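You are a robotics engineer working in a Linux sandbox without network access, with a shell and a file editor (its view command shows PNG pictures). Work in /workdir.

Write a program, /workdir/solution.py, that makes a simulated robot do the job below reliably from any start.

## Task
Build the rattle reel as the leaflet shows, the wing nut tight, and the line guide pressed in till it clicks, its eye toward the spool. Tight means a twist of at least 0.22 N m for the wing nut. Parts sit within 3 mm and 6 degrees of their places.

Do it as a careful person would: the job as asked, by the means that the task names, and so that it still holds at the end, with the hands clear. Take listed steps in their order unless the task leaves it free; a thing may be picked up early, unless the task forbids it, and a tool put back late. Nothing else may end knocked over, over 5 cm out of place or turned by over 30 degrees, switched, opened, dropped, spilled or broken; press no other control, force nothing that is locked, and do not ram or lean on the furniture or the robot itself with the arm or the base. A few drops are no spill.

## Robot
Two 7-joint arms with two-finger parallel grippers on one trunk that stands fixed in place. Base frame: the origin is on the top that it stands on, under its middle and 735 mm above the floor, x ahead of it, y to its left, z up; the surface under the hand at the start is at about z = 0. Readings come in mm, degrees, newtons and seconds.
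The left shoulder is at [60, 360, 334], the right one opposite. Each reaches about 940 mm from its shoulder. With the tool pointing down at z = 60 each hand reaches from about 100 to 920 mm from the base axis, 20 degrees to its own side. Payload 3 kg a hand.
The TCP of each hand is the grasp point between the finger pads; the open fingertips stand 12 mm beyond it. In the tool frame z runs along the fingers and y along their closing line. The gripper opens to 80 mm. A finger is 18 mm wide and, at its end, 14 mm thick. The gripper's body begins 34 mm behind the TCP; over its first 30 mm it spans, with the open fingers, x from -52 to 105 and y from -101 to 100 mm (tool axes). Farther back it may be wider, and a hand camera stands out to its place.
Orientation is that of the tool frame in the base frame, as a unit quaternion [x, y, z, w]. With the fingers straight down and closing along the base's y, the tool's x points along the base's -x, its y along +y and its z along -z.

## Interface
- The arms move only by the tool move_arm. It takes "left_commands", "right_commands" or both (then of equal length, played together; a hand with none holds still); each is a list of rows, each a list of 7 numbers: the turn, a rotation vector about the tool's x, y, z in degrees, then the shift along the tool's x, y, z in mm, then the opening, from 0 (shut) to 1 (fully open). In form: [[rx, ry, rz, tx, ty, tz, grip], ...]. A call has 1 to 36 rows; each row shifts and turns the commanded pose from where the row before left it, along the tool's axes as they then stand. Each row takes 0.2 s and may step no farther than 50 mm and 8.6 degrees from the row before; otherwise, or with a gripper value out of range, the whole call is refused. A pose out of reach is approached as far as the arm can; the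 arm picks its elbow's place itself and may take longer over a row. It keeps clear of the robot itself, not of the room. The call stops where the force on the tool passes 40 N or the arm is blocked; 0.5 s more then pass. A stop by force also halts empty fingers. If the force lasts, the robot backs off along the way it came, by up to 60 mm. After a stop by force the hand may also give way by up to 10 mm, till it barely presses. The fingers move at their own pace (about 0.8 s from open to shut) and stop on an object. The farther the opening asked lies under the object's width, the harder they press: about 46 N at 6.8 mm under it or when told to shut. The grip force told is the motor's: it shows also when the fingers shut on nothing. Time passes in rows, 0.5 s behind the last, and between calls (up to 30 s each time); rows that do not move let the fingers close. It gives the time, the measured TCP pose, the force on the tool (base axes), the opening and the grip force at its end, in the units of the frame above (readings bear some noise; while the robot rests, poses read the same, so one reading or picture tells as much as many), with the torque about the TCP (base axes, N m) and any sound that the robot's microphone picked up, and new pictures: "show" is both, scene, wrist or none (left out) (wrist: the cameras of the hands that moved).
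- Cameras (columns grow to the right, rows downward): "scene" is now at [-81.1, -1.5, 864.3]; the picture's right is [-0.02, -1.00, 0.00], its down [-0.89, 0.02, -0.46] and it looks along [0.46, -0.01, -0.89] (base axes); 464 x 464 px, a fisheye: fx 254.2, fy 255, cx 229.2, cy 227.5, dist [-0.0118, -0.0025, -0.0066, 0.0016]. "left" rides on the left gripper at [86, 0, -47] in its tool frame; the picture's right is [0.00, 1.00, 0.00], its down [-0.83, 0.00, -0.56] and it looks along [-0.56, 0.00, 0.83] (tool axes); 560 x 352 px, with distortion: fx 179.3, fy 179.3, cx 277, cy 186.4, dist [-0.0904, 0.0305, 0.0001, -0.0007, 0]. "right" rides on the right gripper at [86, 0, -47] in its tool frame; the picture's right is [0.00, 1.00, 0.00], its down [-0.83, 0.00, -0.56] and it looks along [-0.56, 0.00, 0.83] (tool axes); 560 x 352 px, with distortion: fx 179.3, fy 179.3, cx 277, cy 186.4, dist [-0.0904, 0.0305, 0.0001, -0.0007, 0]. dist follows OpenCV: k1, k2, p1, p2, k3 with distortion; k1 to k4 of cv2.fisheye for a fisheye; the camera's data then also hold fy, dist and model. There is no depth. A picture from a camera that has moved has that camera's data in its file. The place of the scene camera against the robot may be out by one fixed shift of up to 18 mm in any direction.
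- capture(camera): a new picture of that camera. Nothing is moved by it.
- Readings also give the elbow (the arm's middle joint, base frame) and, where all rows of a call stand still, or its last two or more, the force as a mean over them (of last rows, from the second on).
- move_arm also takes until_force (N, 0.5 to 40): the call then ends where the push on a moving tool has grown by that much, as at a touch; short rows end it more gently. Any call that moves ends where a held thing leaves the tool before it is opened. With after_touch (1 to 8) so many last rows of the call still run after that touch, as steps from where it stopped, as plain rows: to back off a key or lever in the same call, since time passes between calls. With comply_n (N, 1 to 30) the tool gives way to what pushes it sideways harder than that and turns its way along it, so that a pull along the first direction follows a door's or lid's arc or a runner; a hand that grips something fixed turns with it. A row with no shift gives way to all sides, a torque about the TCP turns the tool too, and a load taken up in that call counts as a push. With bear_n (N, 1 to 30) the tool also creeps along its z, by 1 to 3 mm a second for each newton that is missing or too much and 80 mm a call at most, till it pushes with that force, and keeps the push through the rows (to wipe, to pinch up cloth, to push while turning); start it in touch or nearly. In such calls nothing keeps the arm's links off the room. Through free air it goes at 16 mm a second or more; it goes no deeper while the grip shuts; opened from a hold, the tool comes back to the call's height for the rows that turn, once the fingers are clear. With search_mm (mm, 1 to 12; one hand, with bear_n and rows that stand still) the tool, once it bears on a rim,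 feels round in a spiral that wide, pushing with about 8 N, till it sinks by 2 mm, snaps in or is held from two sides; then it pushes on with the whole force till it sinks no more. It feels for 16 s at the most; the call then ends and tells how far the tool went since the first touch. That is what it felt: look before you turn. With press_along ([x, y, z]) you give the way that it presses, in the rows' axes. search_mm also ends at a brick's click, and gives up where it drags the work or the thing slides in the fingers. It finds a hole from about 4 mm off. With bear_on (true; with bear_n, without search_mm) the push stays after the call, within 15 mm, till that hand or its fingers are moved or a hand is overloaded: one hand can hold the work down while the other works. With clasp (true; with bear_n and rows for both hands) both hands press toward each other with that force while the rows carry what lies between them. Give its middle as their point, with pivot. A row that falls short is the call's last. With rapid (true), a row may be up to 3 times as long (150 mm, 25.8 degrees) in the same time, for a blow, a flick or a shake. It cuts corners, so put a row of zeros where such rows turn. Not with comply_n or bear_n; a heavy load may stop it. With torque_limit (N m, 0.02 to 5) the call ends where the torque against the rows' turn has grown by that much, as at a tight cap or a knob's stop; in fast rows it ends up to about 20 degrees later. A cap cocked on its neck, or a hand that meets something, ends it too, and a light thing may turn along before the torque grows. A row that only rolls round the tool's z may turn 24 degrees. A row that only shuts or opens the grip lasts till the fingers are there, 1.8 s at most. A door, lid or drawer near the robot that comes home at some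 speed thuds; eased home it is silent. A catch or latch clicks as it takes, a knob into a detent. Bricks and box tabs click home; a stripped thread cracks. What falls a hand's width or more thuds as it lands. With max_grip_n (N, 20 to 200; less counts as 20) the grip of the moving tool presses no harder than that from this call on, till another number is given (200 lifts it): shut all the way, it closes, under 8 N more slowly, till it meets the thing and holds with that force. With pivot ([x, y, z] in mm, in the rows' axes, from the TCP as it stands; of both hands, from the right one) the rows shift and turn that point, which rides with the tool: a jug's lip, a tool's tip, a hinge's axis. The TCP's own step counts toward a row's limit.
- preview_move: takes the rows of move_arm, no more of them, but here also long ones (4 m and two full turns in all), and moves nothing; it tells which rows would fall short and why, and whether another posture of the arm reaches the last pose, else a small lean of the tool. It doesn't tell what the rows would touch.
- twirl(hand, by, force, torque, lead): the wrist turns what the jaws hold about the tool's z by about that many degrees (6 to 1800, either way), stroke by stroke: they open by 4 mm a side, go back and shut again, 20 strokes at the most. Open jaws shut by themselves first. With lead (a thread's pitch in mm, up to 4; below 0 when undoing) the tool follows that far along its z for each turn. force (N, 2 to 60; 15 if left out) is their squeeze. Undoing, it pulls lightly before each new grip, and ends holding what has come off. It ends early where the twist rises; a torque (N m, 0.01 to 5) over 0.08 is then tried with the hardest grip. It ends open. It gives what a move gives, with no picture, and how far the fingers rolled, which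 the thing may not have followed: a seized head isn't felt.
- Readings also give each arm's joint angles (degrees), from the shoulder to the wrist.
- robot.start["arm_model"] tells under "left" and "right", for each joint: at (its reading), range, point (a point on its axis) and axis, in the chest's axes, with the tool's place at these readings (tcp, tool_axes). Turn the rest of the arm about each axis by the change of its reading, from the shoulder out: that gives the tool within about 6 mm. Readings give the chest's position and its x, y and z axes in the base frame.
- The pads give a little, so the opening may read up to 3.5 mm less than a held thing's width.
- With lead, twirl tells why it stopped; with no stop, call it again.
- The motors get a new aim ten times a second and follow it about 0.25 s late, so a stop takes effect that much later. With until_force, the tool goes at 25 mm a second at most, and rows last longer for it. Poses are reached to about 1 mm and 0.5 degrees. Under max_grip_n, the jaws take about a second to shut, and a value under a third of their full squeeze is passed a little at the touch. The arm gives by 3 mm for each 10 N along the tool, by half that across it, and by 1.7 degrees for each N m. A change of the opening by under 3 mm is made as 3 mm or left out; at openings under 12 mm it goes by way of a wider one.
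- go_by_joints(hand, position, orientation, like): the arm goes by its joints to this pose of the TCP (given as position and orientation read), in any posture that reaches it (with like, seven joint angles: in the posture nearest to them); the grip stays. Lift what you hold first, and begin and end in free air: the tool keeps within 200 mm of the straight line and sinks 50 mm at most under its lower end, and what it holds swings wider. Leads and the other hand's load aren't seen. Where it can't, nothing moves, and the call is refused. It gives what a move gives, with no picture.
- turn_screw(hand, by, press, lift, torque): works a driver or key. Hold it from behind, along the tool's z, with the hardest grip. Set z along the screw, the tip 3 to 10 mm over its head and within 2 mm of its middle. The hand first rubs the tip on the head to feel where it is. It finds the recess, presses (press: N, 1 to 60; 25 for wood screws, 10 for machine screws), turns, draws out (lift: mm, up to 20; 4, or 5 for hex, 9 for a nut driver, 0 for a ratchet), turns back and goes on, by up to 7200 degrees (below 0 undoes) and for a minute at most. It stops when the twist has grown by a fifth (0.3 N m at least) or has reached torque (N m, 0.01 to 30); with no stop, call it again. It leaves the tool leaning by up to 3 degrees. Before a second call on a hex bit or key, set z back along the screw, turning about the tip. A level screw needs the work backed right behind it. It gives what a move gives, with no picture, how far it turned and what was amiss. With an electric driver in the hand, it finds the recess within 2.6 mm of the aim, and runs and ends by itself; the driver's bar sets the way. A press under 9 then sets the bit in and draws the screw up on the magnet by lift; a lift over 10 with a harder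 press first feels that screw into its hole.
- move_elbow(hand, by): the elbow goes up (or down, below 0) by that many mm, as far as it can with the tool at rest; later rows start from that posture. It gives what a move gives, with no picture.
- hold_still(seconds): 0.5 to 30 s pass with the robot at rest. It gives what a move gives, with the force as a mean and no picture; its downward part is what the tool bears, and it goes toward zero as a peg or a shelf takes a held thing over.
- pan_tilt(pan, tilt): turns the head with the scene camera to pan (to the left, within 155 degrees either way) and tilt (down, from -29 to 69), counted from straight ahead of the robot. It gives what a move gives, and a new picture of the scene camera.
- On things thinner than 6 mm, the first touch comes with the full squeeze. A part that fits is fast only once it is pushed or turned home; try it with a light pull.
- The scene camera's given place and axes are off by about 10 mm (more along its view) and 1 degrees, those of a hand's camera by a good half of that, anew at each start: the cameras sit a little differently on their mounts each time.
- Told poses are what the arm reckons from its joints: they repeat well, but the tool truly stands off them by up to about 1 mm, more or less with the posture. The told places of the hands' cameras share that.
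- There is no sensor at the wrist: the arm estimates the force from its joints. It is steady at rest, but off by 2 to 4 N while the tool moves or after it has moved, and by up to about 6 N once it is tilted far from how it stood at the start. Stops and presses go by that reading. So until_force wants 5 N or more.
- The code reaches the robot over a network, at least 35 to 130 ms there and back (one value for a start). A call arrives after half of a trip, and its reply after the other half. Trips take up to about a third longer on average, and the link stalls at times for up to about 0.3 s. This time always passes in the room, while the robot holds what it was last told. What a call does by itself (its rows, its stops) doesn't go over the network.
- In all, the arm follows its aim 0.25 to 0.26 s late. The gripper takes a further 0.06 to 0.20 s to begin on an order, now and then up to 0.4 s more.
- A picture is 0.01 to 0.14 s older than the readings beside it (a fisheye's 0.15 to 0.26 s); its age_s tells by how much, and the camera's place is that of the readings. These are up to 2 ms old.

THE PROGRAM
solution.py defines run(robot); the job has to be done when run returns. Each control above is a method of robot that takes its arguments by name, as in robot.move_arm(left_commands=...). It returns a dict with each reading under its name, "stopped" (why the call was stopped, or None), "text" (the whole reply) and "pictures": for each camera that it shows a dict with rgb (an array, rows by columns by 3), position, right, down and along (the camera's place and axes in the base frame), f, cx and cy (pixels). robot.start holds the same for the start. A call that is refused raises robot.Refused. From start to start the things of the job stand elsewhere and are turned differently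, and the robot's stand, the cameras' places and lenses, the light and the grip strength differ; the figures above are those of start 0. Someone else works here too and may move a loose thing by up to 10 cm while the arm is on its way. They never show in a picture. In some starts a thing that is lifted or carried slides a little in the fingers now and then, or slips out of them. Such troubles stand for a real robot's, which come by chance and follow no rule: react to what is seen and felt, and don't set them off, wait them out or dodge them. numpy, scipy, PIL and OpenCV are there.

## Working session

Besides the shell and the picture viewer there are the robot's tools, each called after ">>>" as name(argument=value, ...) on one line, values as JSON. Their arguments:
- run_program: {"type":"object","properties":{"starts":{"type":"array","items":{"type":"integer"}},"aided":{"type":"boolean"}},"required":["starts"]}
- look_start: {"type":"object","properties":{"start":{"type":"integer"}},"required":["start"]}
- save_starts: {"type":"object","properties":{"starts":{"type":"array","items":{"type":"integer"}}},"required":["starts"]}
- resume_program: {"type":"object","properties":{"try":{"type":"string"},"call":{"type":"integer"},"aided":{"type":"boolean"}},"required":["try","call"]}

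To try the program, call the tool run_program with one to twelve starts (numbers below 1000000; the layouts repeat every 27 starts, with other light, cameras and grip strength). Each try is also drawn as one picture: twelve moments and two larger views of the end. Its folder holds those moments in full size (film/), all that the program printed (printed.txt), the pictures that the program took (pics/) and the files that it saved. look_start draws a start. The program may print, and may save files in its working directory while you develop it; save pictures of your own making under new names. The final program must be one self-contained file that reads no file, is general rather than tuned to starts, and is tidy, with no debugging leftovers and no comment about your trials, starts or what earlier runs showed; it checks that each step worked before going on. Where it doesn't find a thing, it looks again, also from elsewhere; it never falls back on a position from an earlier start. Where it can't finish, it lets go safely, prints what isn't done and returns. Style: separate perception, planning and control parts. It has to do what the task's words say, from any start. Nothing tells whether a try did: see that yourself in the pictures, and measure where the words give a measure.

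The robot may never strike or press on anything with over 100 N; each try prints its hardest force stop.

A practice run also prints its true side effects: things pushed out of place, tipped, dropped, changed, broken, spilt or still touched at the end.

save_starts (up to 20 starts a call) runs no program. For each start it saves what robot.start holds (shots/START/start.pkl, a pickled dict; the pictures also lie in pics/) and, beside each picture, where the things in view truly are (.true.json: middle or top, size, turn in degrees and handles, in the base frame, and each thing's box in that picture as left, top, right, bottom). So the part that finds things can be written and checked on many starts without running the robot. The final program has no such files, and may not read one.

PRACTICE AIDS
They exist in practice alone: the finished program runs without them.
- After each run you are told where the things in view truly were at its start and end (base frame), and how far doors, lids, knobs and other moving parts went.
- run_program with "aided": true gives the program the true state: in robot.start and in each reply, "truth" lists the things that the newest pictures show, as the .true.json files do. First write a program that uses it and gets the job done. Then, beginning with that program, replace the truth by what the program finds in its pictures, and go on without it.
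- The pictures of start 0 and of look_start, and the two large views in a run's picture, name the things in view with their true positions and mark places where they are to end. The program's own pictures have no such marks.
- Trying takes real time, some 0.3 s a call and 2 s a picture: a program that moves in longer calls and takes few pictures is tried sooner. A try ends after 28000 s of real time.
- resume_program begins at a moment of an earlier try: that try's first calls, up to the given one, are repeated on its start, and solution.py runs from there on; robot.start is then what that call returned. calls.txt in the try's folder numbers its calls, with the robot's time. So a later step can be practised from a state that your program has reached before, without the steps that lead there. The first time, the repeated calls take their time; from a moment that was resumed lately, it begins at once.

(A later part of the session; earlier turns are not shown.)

```bash
cd /workdir; cat src/d_detect.py
```

```text
# ======================================================================================
# Perception: the board, the cameras' mounts and the parts
# ======================================================================================

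# How well a shape has to agree with its picture.
GONE, FOUND, PLAIN, SURE = 0.18, 0.3, 0.5, 0.6


def top_view(view, frame, half, step, z):
    """The picture laid flat on level z of the frame: (colours, which cells are in view)."""
    xs, ys = np.meshgrid(np.arange(-half[0], half[0] + 1, step), np.arange(-half[1], half[1] + 1, step))
    pixels, inside = view.project(frame(np.c_[xs.ravel(), ys.ravel(), np.full(xs.size, z)]))
    return view.colours(pixels).reshape(*xs.shape, 3), inside.reshape(xs.shape)


def find_board(view):
    """The blue parts board in the head's picture, to about 2 cm, or None."""
    step, middle = 5.0, np.array([350.0, 0.0, 0.0])
    xs, ys = np.meshgrid(np.arange(-310, 311, step), np.arange(-170, 171, step))
    on_board = (np.abs(xs) < BOARD_HALF[0]) & (np.abs(ys) < BOARD_HALF[1])
    cells = np.c_[xs.ravel(), ys.ravel(), np.full(xs.size, BOARD_TOP + 3)]
    wood = (BOARD.distance(cells) < 1) | (BRACKET.distance(BRACKET_ON_BOARD.local(cells)) < 1)
    pattern = np.where(on_board & ~wood.reshape(xs.shape), 1.0, -1.0).astype(np.float32)
    best = (-1.0, None)
    for yaw in range(0, 180, 2):
        frame = upright(middle, yaw)
        colours, inside = top_view(view, frame, (750, 750), step, BOARD_TOP)
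        blueness = np.log((colours[:, :, 2].clip(0) + 8) / (colours[:, :, 0].clip(0) + 8))
        blue = (np.clip(blueness / 0.15, 0, 1) * inside).astype(np.float32)
        for flip in (0, 180):
            scores = cv2.matchTemplate(blue, pattern[::-1, ::-1] if flip else pattern, cv2.TM_CCORR)
            _, score, _, corner = cv2.minMaxLoc(scores / (pattern > 0).sum())
            if score > best[0]:
                best = (score, upright(frame([corner[0] * step - 440, corner[1] * step - 580, 0]), yaw + flip))
    return best[1] if best[0] > 0.35 else None


def seat_camera_on_fingers(views):
    """A first, rough correction of a hand camera's place from where it sees the fingers."""
    view = views[0]
    for reach, step, blur in ((16, 1.6, 2.0), (2, 0.5, 1.0)):
        shifts = grid(reach, step, np.eye(3))
        score = sum(scan([v], Body(finger_marks(v.opening), v.tool), shifts @ v.pose.R.T, blur=blur,
                         on_gripper=True) for v in views)
        view.mount.error = view.mount.error @ Pose(-shifts[score.argmax()])


def calibrate(views, board, bracket):
    """Fixes a hand camera's mount and the places of board and bracket; gives the share matched."""
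    seat_camera_on_fingers(views)
    for view in views:
        seen = board.at(board.pose)
        for reach, step, blur in ((51, 3.0, 2.5), (4, 1.0, 1.0)):
            shifts = grid(reach, step)
            score = scan([view], seen, shifts, blur=blur)
            score += scan([view], bracket.at(seen.pose @ BRACKET_ON_BOARD), shifts, blur=blur)
            seen.pose = seen.pose.shifted(shifts[score.argmax()])
        view.drift = board.pose.p - seen.pose.p
    offset = np.median([view.drift for view in views], axis=0)
    board.pose = board.pose.shifted(-offset)
    for view in views:
        view.drift = np.zeros(3)
    loose = (5, 5, 2, 0, 0, 2)
    fit(views, [(board, loose)], reaches=(9, 7, 6, 5, 4, 3), mount=(3, 3, 3, 1, 1, 1), drift=0.1)
    bracket.pose = board.pose @ BRACKET_ON_BOARD
    return fit(views, [(board, loose), (bracket, loose)], reaches=(3, 2.5, 2, 1.5, 1.5),
               mount=(3, 3, 3, 1, 1, 1), drift=0.2)


def locate_leaflet(views, scene):
    shifts = grid(48, 3.0, scene.board.pose.R.T[:2])
    tries = [scene.leaflet.at(scene.leaflet.pose.turned(turn(EZ, yaw))) for yaw in range(-6, 7)]
    scores = np.array([scan(views, body, shifts, [scene.board], blur=1.5) for body in tries])
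    best, shift = np.unravel_index(scores.argmax(), scores.shape)
    if scores.max() > 0.4:
        scene.leaflet.pose = tries[best].pose.shifted(shifts[shift])
        fit(views, [(scene.leaflet, (5, 5, 0, 1, 0, 2), scene.leaflet.pose)], [scene.board])


def learn_board_colour(views, scene):
    points = scene.board.pose(grid(130, 13, (2 * EX, EY)) + (BOARD_TOP + 1) * EZ)
    tones = [view.colours(view.project(points[view.sees(points, scene.solids())])[0], view.tones) for view in views]
    views[0].mount.board_colour = np.median(np.vstack(tones), axis=0)


def overlap(views, body, others):
    """How much of the body's outline has its colour, and how well outline and patch cover each other, 0 to 1."""
    common = inner = either = 0.0
    for view in views:
        pixels, inside = view.project(body.pose(body.shape.corners))
        if inside.mean() > 0.5:
            low, high = pixels.min(0), pixels.max(0)
            ticks = [np.linspace(a - 0.3 * (b - a), b + 0.3 * (b - a), 40) for a, b in zip(low, high)]
            pixels = np.stack(np.meshgrid(*ticks), -1).reshape(-1, 2)
            rays, depth = view.rays(pixels), np.linalg.norm(body.middle - view.eye)
            depths = np.minimum(depth, (body.lowest + 3 - view.eye[2]) / np.minimum(rays[:, 2], -1e-3))
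            seen = view.sees(view.eye + rays * depths[:, None], others, 1.0)
            covered = body.hides(view.eye, view.eye + 2 * depth * rays[seen])
            like = view.colours(pixels[seen], view.likeness(body.name))[:, 0].clip(0, 1)
            common += (like * covered).sum()
            inner += covered.sum()
            either += np.maximum(like, covered).sum() + 0.1 * (~seen).sum()
    return common / max(inner, 40.0), common / max(either, 100.0)


def in_sight(view, body, others):
    """Whether the view has a fair share of the body's edges."""
    bare = visible_edges(view, body, on_gripper=True)[0]
    return len(visible_edges(view, body, others)[0]) > max(0.4 * len(bare), 20)


def settle(views, body, others, sigmas, reach=0.0):
    """Lays the body on its picture from up to reach mm off; gives how well it agrees there, 0 to 1."""
    if reach:
        shifts = grid(reach, reach / 5)
        body.pose = body.pose.shifted(shifts[scan(views, body, shifts, others).argmax()])
    share = fit(views, [(body, sigmas, Pose(body.middle))], others, reaches=(4, 3, 2, 1.5))
    coloured, covered = overlap(views, body, others)
    if body.name in RODS:
        edges = [scan([view], body, grid(0.5, 0.5), others).max() for view in views if in_sight(view, body, others)]
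        edges += [0.25] * (len(edges) < 2)
        return float((0.8 * (np.mean(edges) + min(edges)) - 0.15) * min(6 * coloured, 1))
    return float(np.sqrt(share * covered))


def nearest_views(views, point, others):
    seeing = [view for view in views if view.sees(point[None], others)[0]]
    return sorted(seeing, key=lambda view: np.linalg.norm(view.eye - point))[:3]


def colour_peaks(views, name, scene, frame, half, most):
    """Places within the area round the frame where the part's colour stands on the table in all views."""
    step, shape = 3.0, SHAPES[name]
    xs, ys = np.meshgrid(np.arange(-half[0], half[0] + 1, step), np.arange(-half[1], half[1] + 1, step))
    points = frame(np.c_[xs.ravel(), ys.ravel(), np.zeros(xs.size)])
    size = np.ptp(shape.corners, axis=0)
    points[:, 2] = scene.ground(points) + min(size.min() / 2, 8.0)
    total, count = np.zeros(xs.size), np.zeros(xs.size)
    for view in views:
        seen = view.sees(points, scene.solids(), 1.0)
        seen[seen] = view.sees(points[seen], [scene.stand, scene.leaflet, Body(MASTS, Pose())], 6.0)
        total[seen] += view.colours(view.project(points[seen])[0], view.likeness(name))[:, 0]
        count += seen
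    colour = (total / (count + 0.3)).reshape(xs.shape)
    blur = np.median(size) / 4 / step
    merit = cv2.GaussianBlur(colour, (0, 0), blur) - cv2.GaussianBlur(colour, (0, 0), 4 * blur)
    peaks = np.flatnonzero((merit >= cv2.dilate(merit, np.ones((int(4 * blur) | 3,) * 2))) & (merit > 0.1))
    return points[peaks[np.argsort(-merit.ravel()[peaks])][:most]]


def edge_peaks(views, name, scene, frame, half, most):
    """Places within the area round the frame where the edges of a rod show, standing or lying."""
    shape, others, tile, found = SHAPES[name], scene.solids(), 32, []
    turns = [np.eye(3), *(turn(EZ, yaw) @ LYING[name] for yaw in range(0, 180, 12))]
    for x, y in itertools.product(*(np.arange(-reach, reach + 1, tile) for reach in half)):
        place, shifts = frame([x, y, 0]), grid(tile / 2, 2.0)
        levels = scene.ground(place + shifts)
        place[2], shifts[:, 2] = levels.max(), levels - levels.max()
        seeing = nearest_views(views, place + 8 * EZ, others)
        if len(seeing) >= min(len(views), 2):
            for R in turns:
                scores = scan(seeing, Body(shape, resting(shape, place, R)), shifts, most=50)
                found.append((scores.max(), place + shifts[scores.argmax()]))
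    places = []
    for _, place in sorted(found, key=lambda item: -item[0]):
        if len(places) < most and all(np.linalg.norm(place - other) > 15 for other in places):
            places.append(place)
    return places


def stances(name, place, scene):
    """The ways in which the part may rest with its middle over the place: lists of poses, with sigmas."""
    shape = SHAPES[name]
    foot = shape.corners[shape.corners[:, 2] < 1.5] * [1, 1, 0]
    level = np.median(scene.ground(place + 0.4 * foot))
    slope = np.linalg.lstsq(np.c_[foot[:, :2], np.ones(len(foot))], scene.ground(place + foot), rcond=None)[0]
    place = np.array([*place[:2], level])
    spins = [turn(EZ, yaw) for yaw in range(0, PERIODS.get(name, 1), 6 if "half" in name else 12)]
    yield [resting(shape, place, R) for R in spins], (3, 3, 0.5, 0.7, 0.7, 6)
    if "half" in name and 0.03 < np.hypot(*slope[:2]) < 0.4:
        tipped = turn_between(EZ, unit([-slope[0], -slope[1], 1]))
        yield [Pose([*resting(shape, place, tipped).p[:2], slope[2] + 1], tipped @ R) for R in spins], (4, 4, 3, 5, 5, 6)
    if name == "wing nut" and any(body.distance(place + 3 * EZ + grid(20, 2)).min() < 0 for body in scene.solids()):
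        yield [resting(shape, place, turn(EZ, yaw) @ turn(EY, 20)) for yaw in range(0, 360, 15)], (3, 3, 2, 8, 8, 8)
    if name in RODS:
        yield [resting(shape, place, turn(EZ, yaw) @ LYING[name]) for yaw in range(0, 180, 8)], (3, 3, 1.5, 4, 4, 10)
        yield [Pose(place + (tilt / 10 - 4) * EZ, turn(EZ, yaw) @ turn(EX, tilt)) for tilt in (10, 20, 34, 48, 62, 76)
               for yaw in range(0, 360, 20 if tilt < 30 else 10)], (3, 3, 3, 6, 6, 6)
    elif name in LYING:
        yield [resting(shape, place, turn(EZ, yaw) @ LYING[name]) for yaw in range(0, 360, 15)], (3, 3, 0.5, 1, 1, 10)


def can_rest(rod, scene):
    """Whether a rod can stay so: it cuts through nothing, and if it leans, it has a rest or stands in a hole."""
    axis = rod.pose(np.outer(np.linspace(0.1, 1.9, 19), rod.shape.middle))
    axis = axis[np.argsort(axis[:, 2])]
    gaps = np.min([body.distance(axis) for body in scene.solids()], 0)
    in_hole = scene.ground(axis[:1])[0] > max(rod.lowest + 2, BOARD_TOP + 5)
    propped = in_hole or gaps[6:].min() < 10 or not 8 < rod.pose.tilt < 80
    return propped and gaps[4 * in_hole:].min() > 1.0 and rod.lowest > -3 and scene.stand.distance(axis).min() > 20


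def recognise(views, name, place, scene):
    """The likeliest pose of such a part at about this place: (agreement, body)."""
    others, found = scene.solids(), []
    views = nearest_views(views, np.array([*place[:2], scene.ground(place[None])[0] + 10]), others)
    shifts = grid(*((12, 2.0) if "half" in name else (9, 1.5) if name in RODS else (6, 1.2)))
    for poses, sigmas in stances(name, place, scene):
        bodies = [Body(SHAPES[name], pose, name) for pose in poses]
        scores = np.array([sum((scan([view], body, shifts, others, most=150) for view in views), np.zeros(len(shifts)))
                           for body in bodies])
        for k in np.argsort(-scores.max(1))[:3]:
            bodies[k].pose = bodies[k].pose.shifted(shifts[scores[k].argmax()])
            agreement = settle(views, bodies[k], others, sigmas)
            found.append((agreement * (name not in RODS or can_rest(bodies[k], scene)), bodies[k]))
    return max(found, key=lambda item: item[0])


def refit_held(view, held, grip, others, margin):
    """Finds how a part sits in the fingers now; it counts as slid where that matches better by the margin."""
    def pinch(body):
        across = view.tool.R[:, 1]
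        return Pose(body.pose(grip.pinch), np.c_[unit(np.cross(across, -body.pose.axis)), across, -body.pose.axis])

    def refit(body):
        if body.name in ("red half", "cream half", "guide"):
            yaws = np.arange(-28, 29, 2) * (1.5 if body.name == "guide" else 1.0)
            turned = [body.at(body.pose @ Pose(R=turn(EZ, yaw))) for yaw in yaws]
            scores = np.array([scan([view], other, grid(1, 1), others, most=600).max() for other in turned])
            body = turned[(scores - 0.002 * np.abs(yaws)).argmax()]
        spin = 2.0 * (body.name in PERIODS)
        return fit([view], [(body, (0.5, 0.3, 1.0, 0.5, 2.0, spin), pinch(body))], others), body

    def slide(body):
        return 0.02 * np.linalg.norm(body.pose(grip.pinch) - frame.p) + 0.005 * angle_between(body.pose.axis, held.pose.axis)

    frame, tips = pinch(held), np.arange(-42, 43, 3)
    share, best = refit(held.at(held.pose))
    if share < SURE:
        shifts = grid(10, 1.0, (0.7 * frame.R[:, 0], frame.R[:, 2]))
        tries = [held.at(held.pose.turned(turn(frame.R[:, 1], tip), frame.p)) for tip in tips]
        scores = np.array([scan([view], body, shifts, others) for body in tries])
        scores -= 0.004 * np.linalg.norm(shifts, axis=1) + 0.002 * np.abs(tips)[:, None]
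        likeliest = np.argsort(-scores.max(1))[:3]
        slid = [refit(tries[k].at(tries[k].pose.shifted(shifts[scores[k].argmax()]))) for k in likeliest]
        share, best = max([(share + margin, best), *slid], key=lambda item: item[0] - slide(item[1]))
    held.pose = best.pose
    return share


class Scene:
    """What the robot knows to stand on the table."""

    AREA = (400, 300)

    def __init__(self, board_pose):
        self.board = Body(BOARD, board_pose, "board")
        self.bracket = Body(BRACKET, board_pose @ BRACKET_ON_BOARD, "bracket")
        self.leaflet = Body(LEAFLET, board_pose @ LEAFLET_BEHIND_BOARD, "leaflet")
        self.stand = Body(STAND, Pose(), "stand")
        self.loose, self.built, self.empty_spots = [], [], []

    @property
    def axle(self):
        return self.bracket.pose([*AXLE_AT, 0])

    def solids(self, without=None):
        fixed = [self.board, self.bracket, self.leaflet, self.stand]
        return [body for body in fixed + self.loose + self.built if body is not without]

    def ground(self, points):
        """The height of the broad, level top that lies under each point."""
        heights = np.zeros(len(points))
        for body in [self.board, self.bracket, *(b for b in self.built if "half" in b.name)]:
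            for frame, *size in body.shape.boxes + body.shape.cylinders:
                q = np.abs((body.pose @ frame).local(points))[:, :2]
                if len(size) == 2:
                    on = (np.hypot(*q.T) < size[0]) & (size[0] > 20)
                else:
                    on = (q < size[0][:2]).all(1) & (size[0][:2].min() > 10)
                heights[on] = np.maximum(heights[on], body.pose(frame.p)[2] + np.atleast_1d(size[-1])[-1])
        return heights

    def register(self, view, focus, held):
        """Shifts the view till the fixed things, above all near the focus, lie on their pictures.

        The bracket has some play on the board: a look at it follows that, with all that it carries.
        """
        before = self.bracket.pose
        play = np.array([0.5, 0.5, 0, 0, 0, 0.25]) * (np.linalg.norm((focus - before.p)[:2]) < 75)
        fit([view], [(self.board, np.zeros(6)), (self.bracket, play)], self.solids() + held,
            reaches=(3, 2, 1.5, 1.5), drift=0.5, focus=focus)
        for body in self.built:
            body.pose = self.bracket.pose @ before.inverse() @ body.pose

    def fitted(self, name):
        return next(body for body in [self.bracket, *self.built] if body.name == name)

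    def refit_spool(self, views, held=()):
        """Follows the red half, which has some play and can turn on its bushing, with all that it carries."""
        red = self.fitted("red half")
        rungs = [body for body in self.built if body.name == "rung"]
        shape = spool_shape(11, 44, BELL_PINS, [red.pose.local(rung.pose.p)[:2] for rung in rungs])
        others = [body for body in self.solids(red) if body not in rungs] + list(held)
        spins = np.arange(-26, 27, 2)
        tries = [Body(shape, red.pose @ Pose(R=turn(EZ, spin))) for spin in spins]
        scores = np.array([scan(views, body, grid(0.7, 0.7), others, most=600).max() for body in tries])
        spool = tries[(scores - 0.015 * (spins != 0) - 0.001 * np.abs(spins)).argmax()]
        fit(views, [(spool, (0.3, 0.3, 0.2, 0, 0, 3))], others)
        change = spool.pose @ red.pose.inverse()
        for body in self.built[self.built.index(red):]:
            body.pose = change @ body.pose

    def follow_down(self, view, half, seat):
        """Finds a half that was let go on its way to the seat: it may have sunk, and turned a little."""
        shifts = np.outer(np.arange(-1.0, half.pose.p[2] - seat.p[2] + 4), EZ)
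        tries = [half.at(upright(seat.p, seat.yaw + spin)) for spin in range(-28, 29, 2)]
        scores = np.array([scan([view], body, shifts, self.solids(), most=600) for body in tries])
        best, shift = np.unravel_index(scores.argmax(), scores.shape)
        half.pose = tries[best].pose.shifted(shifts[shift])
        fit([view], [(half, (0.3, 0.3, 1.0, 0.5, 0.5, 2))], self.solids())

    def refit_nut(self, view, height):
        """Follows the wing nut, which has been turned down to about this height."""
        nut = self.fitted("wing nut")
        tries = [nut.at(upright([*nut.pose.p[:2], height], yaw)) for yaw in range(0, 180, 4)]
        nut.pose = max(tries, key=lambda body: scan([view], body, grid(1, 1), self.solids(nut)).max()).pose
        fit([view], [(nut, (0.3, 0.3, 1.0, 0, 0, 3))], self.solids(nut))

    def stance_of(self, views, rung):
        """A fitted rung as the views show it: upright, or leaning in its hole."""
        others, pivot = self.solids(rung), rung.pose([0, 0, 4])
        tries = [rung.at(rung.pose)] + [rung.at(rung.pose.turned(turn(toward(way), lean), pivot))
                                        for lean in (8, 13) for way in range(0, 360, 15)]
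        scores = np.array([scan(views, body, grid(1, 1), others).max() for body in tries])
        tries = [tries[k] for k in {0, *np.argsort(-scores)[:2]}]
        shares = [fit(views, [(body, (0.5, 0.5, 0.5, 2, 2, 0), Pose(pivot))], others) for body in tries]
        self.shares = shares
        return max(zip(shares, tries), key=lambda item: item[0] - 0.1 * (item[1].pose.tilt > 5))

    def doubt(self, body):
        """How much less a find counts on the board's printed label, or where a look or a pinch found nothing."""
        on_label = LABEL.distance(self.board.pose.local(body.middle[None]))[0] < 16
        return 0.15 * (on_label + sum(np.linalg.norm(body.middle - spot) < 12 for spot in self.empty_spots))

    def in_holder(self, part):
        return any(np.linalg.norm(self.board.pose(at) - part.pose.p) < 4 for at in HOLDERS.get(part.name, ()))

    def candidates(self, views, name, count, near=None, reach=130, least=FOUND):
        """What looks like a part of this name, anywhere or near a place: (agreement, body), the likeliest first."""
        frame, half = (self.board.pose, self.AREA) if near is None else (Pose(near), (reach, reach))
        places = list(colour_peaks(views, name, self, frame, half, count + 3))
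        if name in RODS:
            views = [apart_from(view, self.solids()) for view in views]
            places += edge_peaks(views, name, self, frame, half, count + 3)
        found = [recognise(views, name, place, self) for place in places]
        for at in HOLDERS.get(name, ()):
            body = Body(SHAPES[name], self.board.pose @ Pose(at), name)
            seeing = nearest_views(views, body.middle + 8 * EZ, self.solids())
            found.append((settle(seeing, body, self.solids(), (1, 1, 0.5, 0.7, 0.7, 3)) + 0.1, body))
        found, taken = [(agreement - self.doubt(body), body) for agreement, body in found], []
        self.found = found
        for agreement, body in sorted(found, key=lambda item: -item[0]):
            known = self.loose + [other for _, other in taken]
            if agreement > least and all(np.linalg.norm(body.middle - other.middle) > 12 for other in known):
                taken.append((agreement, body))
                if body.pose.tilt < 3.5:
                    body.pose = body.pose.turned(turn_between(body.pose.axis, EZ), body.middle)
        return taken[:count]

    def search(self, views, name, count=1, **where):
        """Takes the likeliest candidates into the scene as loose parts, and gives them."""
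        parts = [body for _, body in self.candidates(views, name, count, **where)]
        self.loose += parts
        return parts

    def confirm(self, view, part):
        """Refits a loose part to a near view; tells whether it may still be there, which a pinch then settles."""
        spin = 4 if part.name in PERIODS or part.pose.tilt > 45 else 0
        tip = 2.0 if 3 < part.pose.tilt < 45 else 0.2
        tries = {reach: part.at(part.pose) for reach in (0.0, 4.0)}
        scores = {reach: settle([view], body, self.solids(part), (3, 3, tip / 2, tip, tip, spin), reach)
                  for reach, body in tries.items()}
        reach = max(scores, key=lambda reach: scores[reach] - 0.015 * reach)
        self.agreement = agreement = scores[reach]
        if agreement < PLAIN and not self.in_holder(part):
            self.loose.remove(part)
            better = self.search([view], part.name, near=part.middle, reach=32, least=max(FOUND, agreement + 0.1))
            if better or agreement < GONE:
                return False
            self.loose.append(part)
        if agreement > GONE:
            # A holder tells the place better than one picture does.
            seen = tries[reach]
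            part.pose = seen.pose.shifted(0.7 * self.in_holder(seen) * (part.pose.p - seen.pose.p))
        return True

    def shows(self, view, part):
        """Whether the view shows the fitted part in its place."""
        seen, others = part.at(part.pose), self.solids(part)
        self.count = len(visible_edges(view, part, others)[0])
        self.seen = seen
        self.share = share = fit([view], [(seen, (0.5, 0.5, 1.0, 1, 1, 3 * (part.name in PERIODS)))], others)
        coloured = overlap([view], seen, others)[0]
        return (in_sight(view, part, others) and coloured > 0.1 and share + 0.2 * coloured > 0.56
                and np.linalg.norm(seen.middle - part.middle) < 3.0)

    def hanging(self, views, part):
        """The part where it hangs over its place, if the views show it there."""
        shifts = np.outer(np.arange(4.0, 100.0), EZ)
        seen = part.at(part.pose.shifted(shifts[scan(views, part, shifts, self.solids(part)).argmax()]))
        agreement = settle(views, seen, self.solids(part), (1, 1, 2, 3, 3, 3 * (part.name in PERIODS)))
        return seen if agreement > SURE and seen.middle[2] > part.middle[2] + 3.0 else None
```

```bash
cd /workdir; cat src/e_plan.py
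```

```text
# ======================================================================================
# Planning: room, reach and routes
# ======================================================================================

class Relief:
    """The height of all that stands on the table, on a 1 mm grid, grown sideways by some margins."""

    MARGINS = (1, 3, 6, 12)
    CORNER, CELLS = np.array([-250.0, -950.0]), np.array([1350, 1600])

    def __init__(self, bodies):
        hulls = [body.pose(hull) for body in bodies for hull in body.shape.hulls]
        hulls.sort(key=lambda hull: hull[:, 2].max())
        levels = [np.zeros(self.CELLS[::-1], np.float32) for _ in self.MARGINS]
        for hull in hulls:
            outline = cv2.convexHull(np.rint((hull[:, :2] - self.CORNER) * 8).astype(np.int32))
            top = max(float(hull[:, 2].max()), 0.0)
            for margin, level in zip(self.MARGINS, levels):
                cv2.fillConvexPoly(level, outline, top, cv2.LINE_8, 3)
                if margin > 1:
                    cv2.polylines(level, [outline], True, top, 2 * margin - 1, cv2.LINE_8, 3)
        self.levels = np.array(levels).reshape(len(levels), -1)

    def rise(self, points, margins=slice(None)):
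        """How far a cloud of points (or each of many) must rise to be clear, for each margin; below 0: room to spare."""
        col, row = (np.clip(points[..., k] - self.CORNER[k] + 0.5, 0, self.CELLS[k] - 1).astype(int) for k in (0, 1))
        return (self.levels[margins].take(row * self.CELLS[0] + col, -1) - points[..., 2]).max(-1)


@functools.lru_cache(maxsize=None)
def palm_points():
    """Points on the hand behind the fingers, with some room to spare."""
    shape = Shape().solid_box((-22, -103, -62), (22, 103, -32)).solid_box((-32, -103, -104), (32, 103, -62))
    shape.solid_box((-56, -19, -90), (-22, 19, -43.5))
    shape.solid_box((-35, -12, -8), (35, 12, 8), Pose([55, 0, -80.5], turn(EY, -21)))
    shape.solid_box((-16, -17, -16), (16, 17, 17), Pose([92.4, 0, -67], turn(EY, -34)))
    points = np.vstack([shape.skin(6.0), Shape().solid_cylinder(52, -180, -104).skin(14.0)])
    return points[shape.distance(points + 2 * EZ) > -1.5]


@functools.lru_cache(maxsize=64)
def finger_points(opening, shut):
    """Points on all that the fingers sweep from the opening to where they shut."""
    shape = Shape()
    for side in (-1, 1):
        inner, outer = side * shut / 2, side * opening / 2
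        shape.solid_box((-9, inner, -6.5), (9, outer + side * 14.5, FINGERTIP))
        shape.solid_box((-10.5, inner + side * 8, -14), (10.5, outer + side * 21, -6.5))
        shape.solid_box((-10.5, inner + side * 12, -34), (10.5, outer + side * 26.5, -14))
    return shape.skin(3.0)


class Chain:
    """An arm's joints: in what posture it holds a pose of the tool, and how hard that is."""

    BOWL = np.array([turn(toward(a), tip) @ -EZ for tip, step in ((0, 360), (30, 60), (60, 36), (90, 30))
                     for a in range(0, 360, step)])
    # Spots on the hand, and how far the robot keeps each from the axis of an arm's base; its mast is thinner.
    SPOTS = np.array([(0, 0, -169), (0, 73, -65), (0, -73, -65), (88, 0, -69), (-6, 0, -55), (0, 0, 0)])
    DISTANCES = np.array([151, 138, 138, 127, 152, 115]) - np.array([[0], [0], [70]])

    def __init__(self, start, hand):
        model = start["arm_model"][hand]
        chest = Pose(start["chest position"], np.array(start["chest axes"]).T)
        self.rest, self.limits = np.array(model["at"], float), np.array(model["range"], float).T
        self.points, self.axes = chest(model["point"]), np.array(model["axis"]) @ chest.R.T
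        self.tool = chest @ Pose(model["tcp"], np.array(model["tool_axes"]).T)
        self.shoulder = self.points[0]
        self.pillars = self.shoulder * np.array([(1, 1, 0), (1, -1, 0), (0, 0, 0)])
        self.roll_sense = -np.sign(self.axes[6] @ self.tool.axis)

    def forward(self, joints):
        """Points and axes of the joints, and places and axes of the tool, for rows of joint angles."""
        R, t = np.tile(np.eye(3), (len(joints), 1, 1)), np.zeros((len(joints), 3))
        points, axes = [], []
        for k in range(7):
            points.append(R @ self.points[k] + t)
            axes.append(R @ self.axes[k])
            spin = Rotation.from_rotvec(axes[k] * (joints[:, [k]] - self.rest[k]), degrees=True).as_matrix()
            R, t = spin @ R, points[k] + np.einsum("nij,nj->ni", spin, t - points[k])
        return np.stack(points, 1), np.stack(axes, 1), R @ self.tool.p + t, R @ self.tool.R

    def pose_at(self, joints):
        return Pose(*(tool[0] for tool in self.forward(np.array([joints], float))[2:]))

    def postures(self, poses):
        """Joint angles for the poses with the elbow up, and a strain that is infinite out of reach."""
        p, R = np.array([pose.p for pose in poses]), np.array([pose.R for pose in poses])
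        joints = np.tile([0.0, 15.0, 0.0, 120.0, 0.0, 45.0, 0.0], (len(poses), 1))
        bearing = np.array([self.bearing(pose) - self.bearing(self.tool) for pose in poses])
        twist = np.array([twist_of(pose.R) - twist_of(self.tool.R) for pose in poses])
        joints[:, 0] = self.rest[0] + self.axes[0, 2] * bearing
        joints[:, 6] = self.rest[6] + self.roll_sense * (twist - bearing)
        for _ in range(25):
            points, axes, at, facing = self.forward(joints)
            miss = np.c_[p - at, 300 * Rotation.from_matrix(R @ facing.transpose(0, 2, 1)).as_rotvec()]
            J = np.concatenate([np.cross(axes, at[:, None] - points), 300 * axes], 2) * [[1], [1], [0], *[[1]] * 4]
            pull = np.linalg.solve(J.transpose(0, 2, 1) @ J + 150 * np.eye(6), miss[:, :, None])
            joints += np.clip(np.degrees(J @ pull)[:, :, 0], -20, 20)
            joints[:, 3] = joints[:, 3].clip(30, 185)
        middle = self.limits.mean(0)
        joints[:, 6] = middle[6] + wrap(joints[:, 6] - middle[6])
        room = np.minimum(joints - self.limits[0], self.limits[1] - joints)
        room[:, 3] = np.minimum(room[:, 3] + 1, joints[:, 3] - 38)
        strain = 1.5 * (np.maximum(1 - room / [20, 20, 20, 14, 60, 20, 60], 0) ** 2).sum(1)
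        leeway = self.leeways(poses).min(1)
        strain += (np.maximum(14 - leeway, 0) / 12) ** 2
        return joints, np.where((np.linalg.norm(miss, axis=1) < 3) & (room.min(1) > 2) & (leeway > -4), strain, np.inf)

    def leeways(self, poses):
        """For each pose, how much nearer the hand may come to each of the robot's pillars."""
        spots = np.array([pose(self.SPOTS) * [1, 1, 0] for pose in poses])
        return (np.linalg.norm(spots[:, None] - self.pillars[:, None], axis=3) - self.DISTANCES).min(2)

    def skirt(self, way):
        """The way, bent round the pillars between its ends."""
        for k, pillar in enumerate(self.pillars):
            lacks = np.maximum(25 - self.leeways(way)[:, k], 0)
            lacks[[0, -1]] = 0
            way = [pose.shifted(lack * toward(heading_of(pose.p - pillar))) for pose, lack in zip(way, lacks)]
        return way

    def bearing(self, pose):
        return heading_of(pose([0, 0, -210]) - self.shoulder)

    def link_points(self, joints, swivels=(0,)):
        """For each posture, points on the underside of the wrist and the forearm, swivelled about the tool's axis."""
        points, axes, _, _ = self.forward(joints)
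        wrist, flange, up, across = points[:, 5], points[:, 6], self.roll_sense * axes[:, 4], axes[:, 5]
        head = flange + axes[:, 6] * ((wrist - flange) * axes[:, 6]).sum(1, keepdims=True)
        balls = [(head, 60), (wrist + 220 * up, 60), (wrist + 290 * up, 60), (points[:, 3], 70)]
        for swivel in swivels:
            spin = Rotation.from_rotvec(swivel * axes[:, 6], degrees=True)
            balls += [(head + spin.apply(wrist - head + along * up - aside * across), 54)
                      for along, aside in ((0, -5), (0, 40), (0, 85), (70, 80), (140, 55))]
        return np.concatenate([centre[:, None] + r * self.BOWL for centre, r in balls], 1)

    def link_cost(self, joints, relief):
        """What it costs that the links are near to things; the arm picks its swivel itself."""
        upright_rise, any_rise = (relief.rise(self.link_points(joints, swivels), -1) for swivels in ((0,), (-50, -25, 25, 50)))
        return np.where(upright_rise > -5, np.inf, 7 * np.clip(any_rise / 15 + 0.7, 0, 1))


def twist_of(R):
    """The heading of a tool, once it is swung back to point straight down."""
    return heading_of(turn_between(R[:, 2], -EZ) @ -R[:, 0])


def sweep(chain, start, goal, roll):
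    """Poses from start to goal, turning the way round in which the last joint rolls by about roll."""
    wanted = chain.roll_sense * roll + chain.bearing(goal) - chain.bearing(start)
    first = twist_of(start.R)
    twist = wanted + wrap(twist_of(goal.R) - first - wanted)
    swings = [Rotation.from_matrix(turn_between(-EZ, pose.axis)).as_rotvec() for pose in (start, goal)]
    count = 1 + int(max(np.linalg.norm(goal.p - start.p) / 42, abs(twist) / 7.5,
                        np.degrees(np.linalg.norm(swings[1] - swings[0])) / 7.5))
    return [Pose(start.p + t * (goal.p - start.p),
                 Rotation.from_rotvec((1 - t) * swings[0] + t * swings[1]).as_matrix() @ tool_down(first + t * twist))
            for t in np.arange(1, count + 1) / count]


def routes(chain, joints, start, goal, cloud, relief, floor, hubs):
    """Ways from start to goal that go up, across and down, clear of everything; the shortest first.

    None of them folds the elbow to its end: the arm gets round that by postures which it can't leave.
    """
    first_fold = chain.postures([start])[0][0, 3]
    for hub in [None, *hubs]:
        stops = [goal]
        if hub is not None:
            halfway = sweep(chain, start, goal, chain.postures([goal])[0][0, 6] - joints[6])
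            stops.insert(0, Pose([*hub[:2], max(start.p[2], goal.p[2])], tool_down(twist_of(halfway[len(halfway) // 2].R))))
        way, roll = [start], joints[6]
        for stop, posture in zip(stops, chain.postures(stops)[0]):
            way += sweep(chain, way[-1], stop, posture[6] - roll)
            roll = posture[6]
        way = chain.skirt(way)
        links, points = chain.link_points(chain.postures(way)[0], (-50, 0, 50)), np.array([pose(cloud) for pose in way])
        rises = [relief.rise(points, -1) + 10, floor - points[:, :, 2].min(1), relief.rise(links, -1) + 15]
        heights = maximum_filter1d([pose.p[2] for pose in way] + np.max(rises, 0), 3)
        ends = np.linspace(max(start.p[2], heights[0]), max(goal.p[2], heights[-1]), len(way))
        level = np.maximum(ends, np.minimum(np.maximum.accumulate(heights), np.maximum.accumulate(heights[::-1])[::-1]))
        way = [Pose([*pose.p[:2], z], pose.R) for pose, z in zip(way, level)] + [goal]
        if level.max() < 460 and chain.postures(way)[0][:, 3].max() < max(chain.limits[1, 3], first_fold + 1):
            yield way


def escapes(start, cloud, relief):
    """Clear ways from the start to high above the table that begin with a step to one side; the shortest first."""
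    for reach, rise, heading in itertools.product((40, 120, 250), (120, 60, 30, 0), range(0, 360, 45)):
        lifted = start.shifted(rise * EZ)
        if relief.rise(lifted(cloud) + np.linspace(0, reach, 30)[:, None, None] * toward(heading), 2).max() < -3:
            aside = lifted.shifted(reach * toward(heading))
            yield [lifted, aside, aside.shifted(max(300 - aside.p[2], 0) * EZ)]


# ======================================================================================
# Planning: grips
# ======================================================================================

class Hold(NamedTuple):
    """Where a part is pinched to be fitted."""

    width: float            # between the pads
    height: float           # of the pinch on the part's axis
    depth: float            # of the pinch along the fingers, from the TCP
    first: float = 0.0      # a heading of the tool, in the part's frame, that it can be pinched from
    period: int = 15        # of these headings
    shallow: float = 2.0    # by how much the pinch may be nearer to the fingertips


# The hubs of the halves have facets, and turn in the fingers unless they are pinched on two of them.
HOLDS = {
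    "spacer": Hold(24, 7, 7),
    "bushing": Hold(12.5, 60, 4),
    "red half": Hold(22, 38.5, 6, 7.5),
    "bell": Hold(14, 10.5, 7),
    "rung": Hold(9.9, 45, 6),
    "cream half": Hold(26, 20, 6.5, 7.5),
    "washer": Hold(26, 1.5, 7.5, shallow=4.3),
    "wing nut": Hold(17.8, 5.8, 8, 0, 180),
    "guide": Hold(12.6, 33, 5, shallow=3.5),
}
# Other pinches, the best first: the spot, the width, and the axis of the part along which the fingers close.
PINCHES = {
    "spacer": [((0, 0, 6), 24, 0), ((0, 0, 6), 12, 2)],
    "bushing": [*(((0, 0, z), 12.5, 0) for z in (50, 19, 34.5, 62, 7)), ((0, 0, 34.5), 66, 2)],
    "bell": [((0, 0, 9), 15, 0), ((0, 0, 5), 16, 0), ((0, 0, 8.9), 17.8, 2)],
    "rung": [*(((0, 0, z), 9.9, 0) for z in (37, 15, 26, 45, 7)), ((0, 0, 26), 50, 2)],
    "wing nut": [((0, 0, 14.1), 40.7, 0), ((0, 0, 5.8), 17.8, 1), ((14, 0, 14.5), 3.8, 1), ((-14, 0, 14.5), 3.8, 1)],
    "guide": [*(((0, 0, z), 12.6, closing) for closing in (1, 0) for z in (31, 20)), ((0, 0, 30.5), 61, 2)],
}
LEANS = (0, 10, -10, 20, -20, 31, -31, 43, -43, 54, -54, 66, -66)
ROOM_TO_TAKE, ROOM_TO_LEAVE = 14.0, 8.0
AWKWARD, EASY_ENOUGH, TOO_HARD = 4.0, 8.0, 28.0
SPOOL_ROOM = 122.0
ROUND_ABOUT = np.array([r * toward(a) for r in np.linspace(0, 1, 6) for a in range(0, 360, 20)])


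class Grip(NamedTuple):
    """The tool and the middle of the pinch, in the frame of the part that is held."""

    pose: Pose
    pinch: np.ndarray
    width: float
    cost: float = 0.0


class Goal(NamedTuple):
    """The poses in which a part may be put down, each with a cost."""

    seats: list
    costs: list
    fall: float = 0.0       # how far above the seat it may be let go
    fall_cost: float = 0.1  # for each mm of that


class Transfer(NamedTuple):
    """One way to take a part to its goal."""

    hand: str
    grip: Grip
    seat: Pose
    fall: float
    cost: float


@functools.lru_cache(maxsize=None)
def fitting_grips(name):
    """All grips by the part's hold in which only the pads touch it."""
    hold, grips = HOLDS[name], []
    hand = np.vstack([finger_points(hold.width + ROOM_TO_TAKE, hold.width + 3.6), palm_points()])
    for lean, side, shallow in itertools.product(LEANS, (0, 2.5, -2.5, 4.5, -4.5, 6, -6), (0, hold.shallow)):
        clear = {}
        for heading in np.arange(hold.first, 360, hold.period):
            R = tool_down(heading, lean)
            pose = Pose(hold.height * EZ - R @ [side, 0, hold.depth + shallow], R)
            alike = heading % PERIODS.get(name, hold.period)
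            if alike not in clear:
                clear[alike] = SHAPES[name].distance(pose(hand)).min() > 1.45
            if clear[alike]:
                grips.append(Grip(pose, hold.height * EZ, hold.width, abs(lean) / 25 + (side / 4) ** 2 + 0.3 * shallow))
    return grips


def rough_grips(part, ground):
    """Grips of a part as it lies, as deep as the ground lets the fingers go: enough to shift it or stand it up.

    A short part may also be pinched askew, where the hand has no room to stand square to it.
    """
    grips, skews = [], (0, 22, -22) if part.name in ("bell", "spacer") and part.pose.tilt > 45 else (0,)
    for (rank, (spot, width, closing)), skew in itertools.product(enumerate(PINCHES.get(part.name, ())), skews):
        across, pinch, width = part.pose.R[:, closing], part.pose(spot), width + 0.1 * abs(skew)
        hand = np.vstack([finger_points(width + ROOM_TO_TAKE, width + 5 + 0.1 * abs(skew)), palm_points()])
        # A lying shaft touches the pads along a line, so that their corners are enough to hold it.
        firm, deepest = (9.5, 10.3) if part.shape.middle[2] > 20 and closing < 2 else (6.5, 9.7)
        for way, lean, side in itertools.product((90, -90), (*LEANS[:9], 25, -25), (0, 3, -3, 4.5, -4.5, 6, -6)):
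            R = tool_down(heading_of(across) + way + skew, lean)
            below = pinch[2] - ground - 1.0 - (9 * abs(R[2, 0]) + side * R[2, 0])
            depth = max(FINGERTIP + below / R[2, 2], 4.0)
            tool = Pose(pinch - R @ [side, 0, depth], R)
            far_end = part.name in RODS and part.pose.tilt > 45 and R[:, 2] @ (pinch - part.middle) > 1
            if abs(across[2]) < 0.4 and depth < deepest and not far_end and part.distance(tool(hand)).min() > 1.0:
                cost = 2 + 0.7 * rank + abs(lean) / 40 + abs(skew) / 5 + (side / 5) ** 2 + max(depth - firm, 0) ** 2 / 1.5
                grips.append(Grip(part.pose.inverse() @ tool, np.array(spot, float), width, cost))
    return grips


def room_cost(relief, tool, fingers, fall, fall_cost):
    """What it costs to have the hand so near to things, and how far it is best raised for that."""
    if tool.axis[2] > -0.38 or abs(tool.R[2, 1]) > 0.45:
        return np.inf, 0.0
    rise = np.maximum(relief.rise(tool(fingers))[:3, None] + 0.9, relief.rise(tool(palm_points()))[1:] + 0.5).clip(0)
    cost = np.where(rise <= fall, np.add.outer([2.5, 0.3, 0.0], [1.0, 0.25, 0.0]) + fall_cost * rise, np.inf)
    return cost.min() + 4 * abs(tool.R[2, 1]), rise.ravel()[cost.argmin()]


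def efforts(grips, frames, arms, relief, room, fall=0.0, fall_cost=0.0):
    """For each grip on a part in each frame: the tool's axes, each arm's cost, and the fall."""
    tools = [frame @ grip.pose for grip in grips for frame in frames]
    axes = np.array([tool.R.ravel() for tool in tools])
    widths = np.repeat([grip.width for grip in grips], len(frames))

    def groups(*columns):
        return np.unique(np.rint(np.c_[columns] + 0.123), axis=0, return_index=True, return_inverse=True)[1:]

    firsts, group = groups(20 * axes, [3 * tool.p for tool in tools], widths)
    near, falls = np.array([room_cost(relief, tools[k], finger_points(widths[k] + room, widths[k]), fall, fall_cost)
                            for k in firsts])[group.ravel()].T
    costs, usable = np.tile(near, (len(arms), 1)), np.flatnonzero(np.isfinite(near))
    if len(usable):
        firsts, group = groups(20 * axes[usable], [frames[k % len(frames)].p for k in usable])
        poses = [tools[k].shifted(height * EZ) for height in (0, 90) for k in usable[firsts]]
        for cost, arm in zip(costs, arms):
            joints, strain = arm.chain.postures(poses)
            ease = (2 * strain + np.abs(joints[:, 6] - arm.joints[6]) / 500).reshape(2, -1).max(0)
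            cost[usable] += (ease + arm.chain.link_cost(joints[:len(firsts)], relief))[group.ravel()]
    shape = (len(grips), len(frames))
    return axes.reshape(*shape, 9), costs.reshape(-1, *shape), falls.reshape(shape)


class Choices:
    """The ways to take a part to a goal, ranked by the room for the hand and the ease of the arm."""

    def __init__(self, part, goal, scene, arms, grips, most=None, held=False):
        """most limits the grips that are tried at the goal; held says that the part is in the hand already."""
        self.part, self.goal, self.arms = part, goal, arms
        relief = Relief(scene.solids(without=part))
        self.pick_axes, picks, _ = efforts(grips, [part.pose], arms, relief, ROOM_TO_TAKE)
        picks = picks[:, :, 0] + np.add.outer([0.6 * arm.parked for arm in arms], [grip.cost for grip in grips])
        picks = np.zeros_like(picks) if held else picks
        kept = np.argsort(picks.min(0))[:max((picks.min(0) < TOO_HARD).sum(), 1)]
        if most:
            kinds = np.c_[8 * self.pick_axes[kept, 0], [grips[k].width / 10 for k in kept]]
            firsts = np.unique(np.rint(kinds), axis=0, return_index=True)[1]
            kept = kept[np.sort(firsts)][:most]
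        self.grips, self.picks, self.pick_axes = [grips[k] for k in kept], picks[:, kept], self.pick_axes[kept, 0]
        self.place_axes, self.places, self.falls = efforts(self.grips, goal.seats, arms, relief, ROOM_TO_LEAVE,
                                                           goal.fall, goal.fall_cost)
        self.places += goal.costs

    def best(self):
        total = self.picks[:, :, None] + self.places
        a, g, s = np.unravel_index(total.argmin(), total.shape)
        if total[a, g, s] < TOO_HARD:
            return Transfer(self.arms[a].hand, self.grips[g], self.goal.seats[s], self.falls[g, s], total[a, g, s])
        return None

    def reject(self, transfer, placing):
        """Rules out the pick or the placing of this transfer, and makes those like it dearer."""
        frame, axes, costs = ((transfer.seat, self.place_axes, self.places) if placing else
                              (self.part.pose, self.pick_axes, self.picks))
        gaps = np.degrees(np.linalg.norm(axes - (frame.R @ transfer.grip.pose.R).ravel(), axis=-1)) / np.sqrt(2)
        costs[[arm.hand for arm in self.arms].index(transfer.hand)] += np.where(gaps < 3, np.inf, 3 * np.exp(-(gaps / 40) ** 2))

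    def avoid(self, seat):
        """Makes this seat, and those like it, dearer."""
        for k, other in enumerate(self.goal.seats):
            gap = np.linalg.norm(other.p - seat.p) / 40 + np.linalg.norm(other.R - seat.R)
            self.places[:, :, k] += np.inf if other is seat else 2 * np.exp(-gap ** 2)


def crowding(spot, relief):
    """What it costs that things stand round the spot."""
    return max(relief.rise(spot + 110 * ROUND_ABOUT)[0] - 35, 0) / 60


def free_spots(part, scene, arms, count):
    """Level places on the board with room round them, within easy reach of both arms."""
    relief = Relief(scene.solids(without=part))
    spots = scene.board.pose(grid(120, 10, (2 * EX, EY)))
    spots[:, 2] = scene.ground(spots)
    foot = np.hypot(*part.shape.corners[:, :2].T).max()
    base, room = (0.5 * foot, foot + 2) if foot > 30 else (foot + 5, part.shape.radius + 12)
    spots = np.array([spot for spot in spots
                      if np.linalg.norm(spot - part.middle) > 40 and spot[2] < BOARD_TOP + 3
                      and np.linalg.norm((spot - scene.axle)[:2]) > SPOOL_ROOM
                      and np.ptp(scene.ground(spot + base * ROUND_ABOUT)) < 1
                      and relief.rise(spot + room * ROUND_ABOUT)[2] < 1]).reshape(-1, 3)
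    if not len(spots):
        return []
    costs = np.array([crowding(spot, relief) for spot in spots])
    for other in scene.loose:
        costs += 0.5 * (other is not part) * (np.linalg.norm(spots - other.middle, axis=1) < 55 + other.shape.radius)
    for arm in arms:
        poses = [Pose(spot + 70 * EZ, tool_down(heading_of(spot - arm.chain.shoulder))) for spot in spots]
        costs += np.minimum(arm.chain.postures(poses)[1], 3)
    chosen = []
    for spot in spots[np.argsort(costs)]:
        if len(chosen) < count and all(np.linalg.norm(spot - other) > 55 for other in chosen):
            chosen.append(spot)
    return chosen


def goal_aside(part, scene, arms, may_lie=True, held=False):
    """Places to put a part down for a new grip: on its foot, or tipped so little that it drops onto it."""
    stances, fall = [(np.eye(3), 0.0)], 3.0
    if part.pose.tilt > 45 and part.name in LYING:
        stances += [(LYING[part.name], 11.0)] * may_lie + [(turn(EX, 180), 0.0)] * (part.name in RODS)
        if part.shape.middle[2] < 12:
            stances, fall = stances + [(turn(EX, tilt), (tilt / 26) ** 3) for tilt in (12, 26, 36)], 36.0
    if held:
        stances, fall = stances + [(part.pose.R, 12.0)], 36.0
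    spots = free_spots(part, scene, arms, 8)
    stances = [(turn(EZ, yaw) @ R, cost) for R, cost in stances for yaw in range(0, 360, 30)]
    return Goal([resting(part.shape, spot, R) for spot in spots for R, _ in stances],
                [0.15 * k + cost for k in range(len(spots)) for _, cost in stances], fall, fall_cost=0.1)


def landed(part, seat):
    """The pose in which a part comes to rest that is let go in this seat."""
    return seat if 45 < seat.tilt < 135 else upright([*seat.p[:2], part.at(seat).lowest], seat.yaw)


def trouble_to_take(part, scene, arms):
    """What it will cost to take the part for fitting from where it lies, once the spool stands on the axle."""
    spool = Body(Shape().solid_cylinder(DISC_RADIUS, 0, AXLE_TOP), Pose(scene.axle))
    relief = Relief([spool, *(body for body in scene.solids(without=part) if body.name != "red half")])
    grips = fitting_grips(part.name)
    costs = efforts(grips, [part.pose], arms, relief, ROOM_TO_TAKE)[1][:, :, 0] + [grip.cost for grip in grips]
    return np.inf if part.pose.tilt > 45 else costs.min()


def detour(part, scene, arms, will_do, moves=2, limit=TOO_HARD):
    """Choices that put the part aside, by any grip, to where it will do after so many moves at most; or None."""
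    goal, start = goal_aside(part, scene, arms, may_lie=moves > 1), part.pose
    grips = fitting_grips(part.name) + rough_grips(part, scene.ground(part.middle[None])[0])
    choices = Choices(part, goal, scene, arms, grips, most=40) if goal.seats else None
    for _ in range(12):
        transfer = choices and choices.best()
        if not transfer or transfer.cost > limit:
            break
        part.pose = landed(part, transfer.seat)
        onward = will_do() or part.pose.tilt > 45 and detour(part, scene, arms, will_do, moves - 1)
        part.pose = start
        if onward:
            return choices
        choices.avoid(transfer.seat)
    return None


def plan(part, goal, scene, arms, roundabout, balked):
    """Choices that take the part to the goal, or else aside to where it can be taken from; or None.

    balked says that the arms couldn't follow the direct way, which then comes last.
    """
    def direct():
        return Choices(part, goal, scene, arms, fitting_grips(part.name))

    choices, aside = direct(), None
    best = choices.best()
    cost = best.cost if best and not balked else np.inf
    if roundabout and cost >= EASY_ENOUGH:
        aside = detour(part, scene, arms, lambda: direct().best(), limit=min(cost - 2, TOO_HARD))
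    return aside or (choices if best and (roundabout or not balked) else None)


def shoves(part, scene, arms, length=55):
    """Arms, and poses from and to which their shut fingers push the part into the open; the best first."""
    around, with_part = Relief(scene.solids(without=part)), Relief(scene.solids())
    fingers, floor = finger_points(0, 0), np.array([*part.middle[:2], part.lowest])
    backs, steps, found = np.arange(12, 60, 3)[:, None], np.linspace(0, 1, 12)[:, None], []
    for heading in range(0, 360, 20):
        way = toward(heading)
        if around.rise(floor + 2 * EZ + way * (8 + length * steps), 1) > 0:
            continue
        end = floor + length * way
        gain = crowding(end, around) + max(around.rise(end + 36 * ROUND_ABOUT)[0], 0) / 10
        gain += max(SPOOL_ROOM + 30 - np.linalg.norm((end - scene.axle)[:2]), 0) / 30
        for twist, lean in itertools.product(range(0, 360, 45), LEANS[:7]):
            R = tool_down(heading + twist, lean)
            tool = Pose(floor + EZ - R @ [0, 0, FINGERTIP] + 9 * abs(R[2, 0]) * EZ, R)
            room = with_part.rise(tool(fingers) - (backs * way)[:, None], 1) < 0
            if room.any():
                back = backs[room.argmax(), 0]
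                path = (way * (length * steps - back))[:, None]
                if max(around.rise(tool(fingers) + path, 0).max(), around.rise(tool(palm_points()) + path, 1).max()) < 0:
                    cost = gain + abs(lean) / 30 + 0.7 * (twist % 90 > 0) + back / 30
                    found.append((cost, tool.shifted(-back * way), tool.shifted((length - back) * way)))
    ranked = []
    for arm in arms if found else ():
        joints, strain = arm.chain.postures([pose for _, *ends in found for pose in ends])
        ease = (2 * strain + arm.chain.link_cost(joints, around)).reshape(-1, 2).max(1)
        ranked += [(cost + extra, arm, start, end) for (cost, start, end), extra in zip(found, ease)]
    return [item[1:] for item in sorted(ranked, key=lambda item: item[0]) if item[0] < TOO_HARD]


def screwing_poses(nut, arms):
    """Arms and poses of their tools square on the nut, the easiest first."""
    hold = HOLDS["wing nut"]
    poses = [Pose(nut.pose.p + (hold.height + hold.depth) * EZ, tool_down(nut.pose.yaw + side)) for side in (0, 180)]
    ranked = [(strain + abs(joints[6] - arm.chain.limits[:, 6].mean() - 40 * arm.chain.roll_sense) / 50, arm, pose)
              for arm in arms for pose, joints, strain in zip(poses, *arm.chain.postures(poses))]
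    return [(arm, pose) for cost, arm, pose in sorted(ranked, key=lambda item: item[0]) if cost < TOO_HARD]


def viewpoints(place, arms, relief, heights=(70, 130), leans=(-35, -15, 10), ahead=0):
    """Arms and poses of their tools for a look at the place, the easiest first."""
    poses = [Pose(place + height * EZ + ahead * toward(heading), tool_down(heading, lean))
             for height in heights for heading in range(0, 360, 30) for lean in leans]
    poses = [pose for pose in poses
             if max(relief.rise(pose(points), -1) for points in (palm_points(), finger_points(40, 40))) < -8]
    ranked = [(2 * strain + 0.5 * arm.parked + pose.p[2] / 200 + abs(joints[6] - arm.joints[6]) / 400, arm, pose)
              for arm in arms if poses for pose, joints, strain in zip(poses, *arm.chain.postures(poses))]
    return [(arm, pose) for cost, arm, pose in sorted(ranked, key=lambda item: item[0]) if cost < 5]
```

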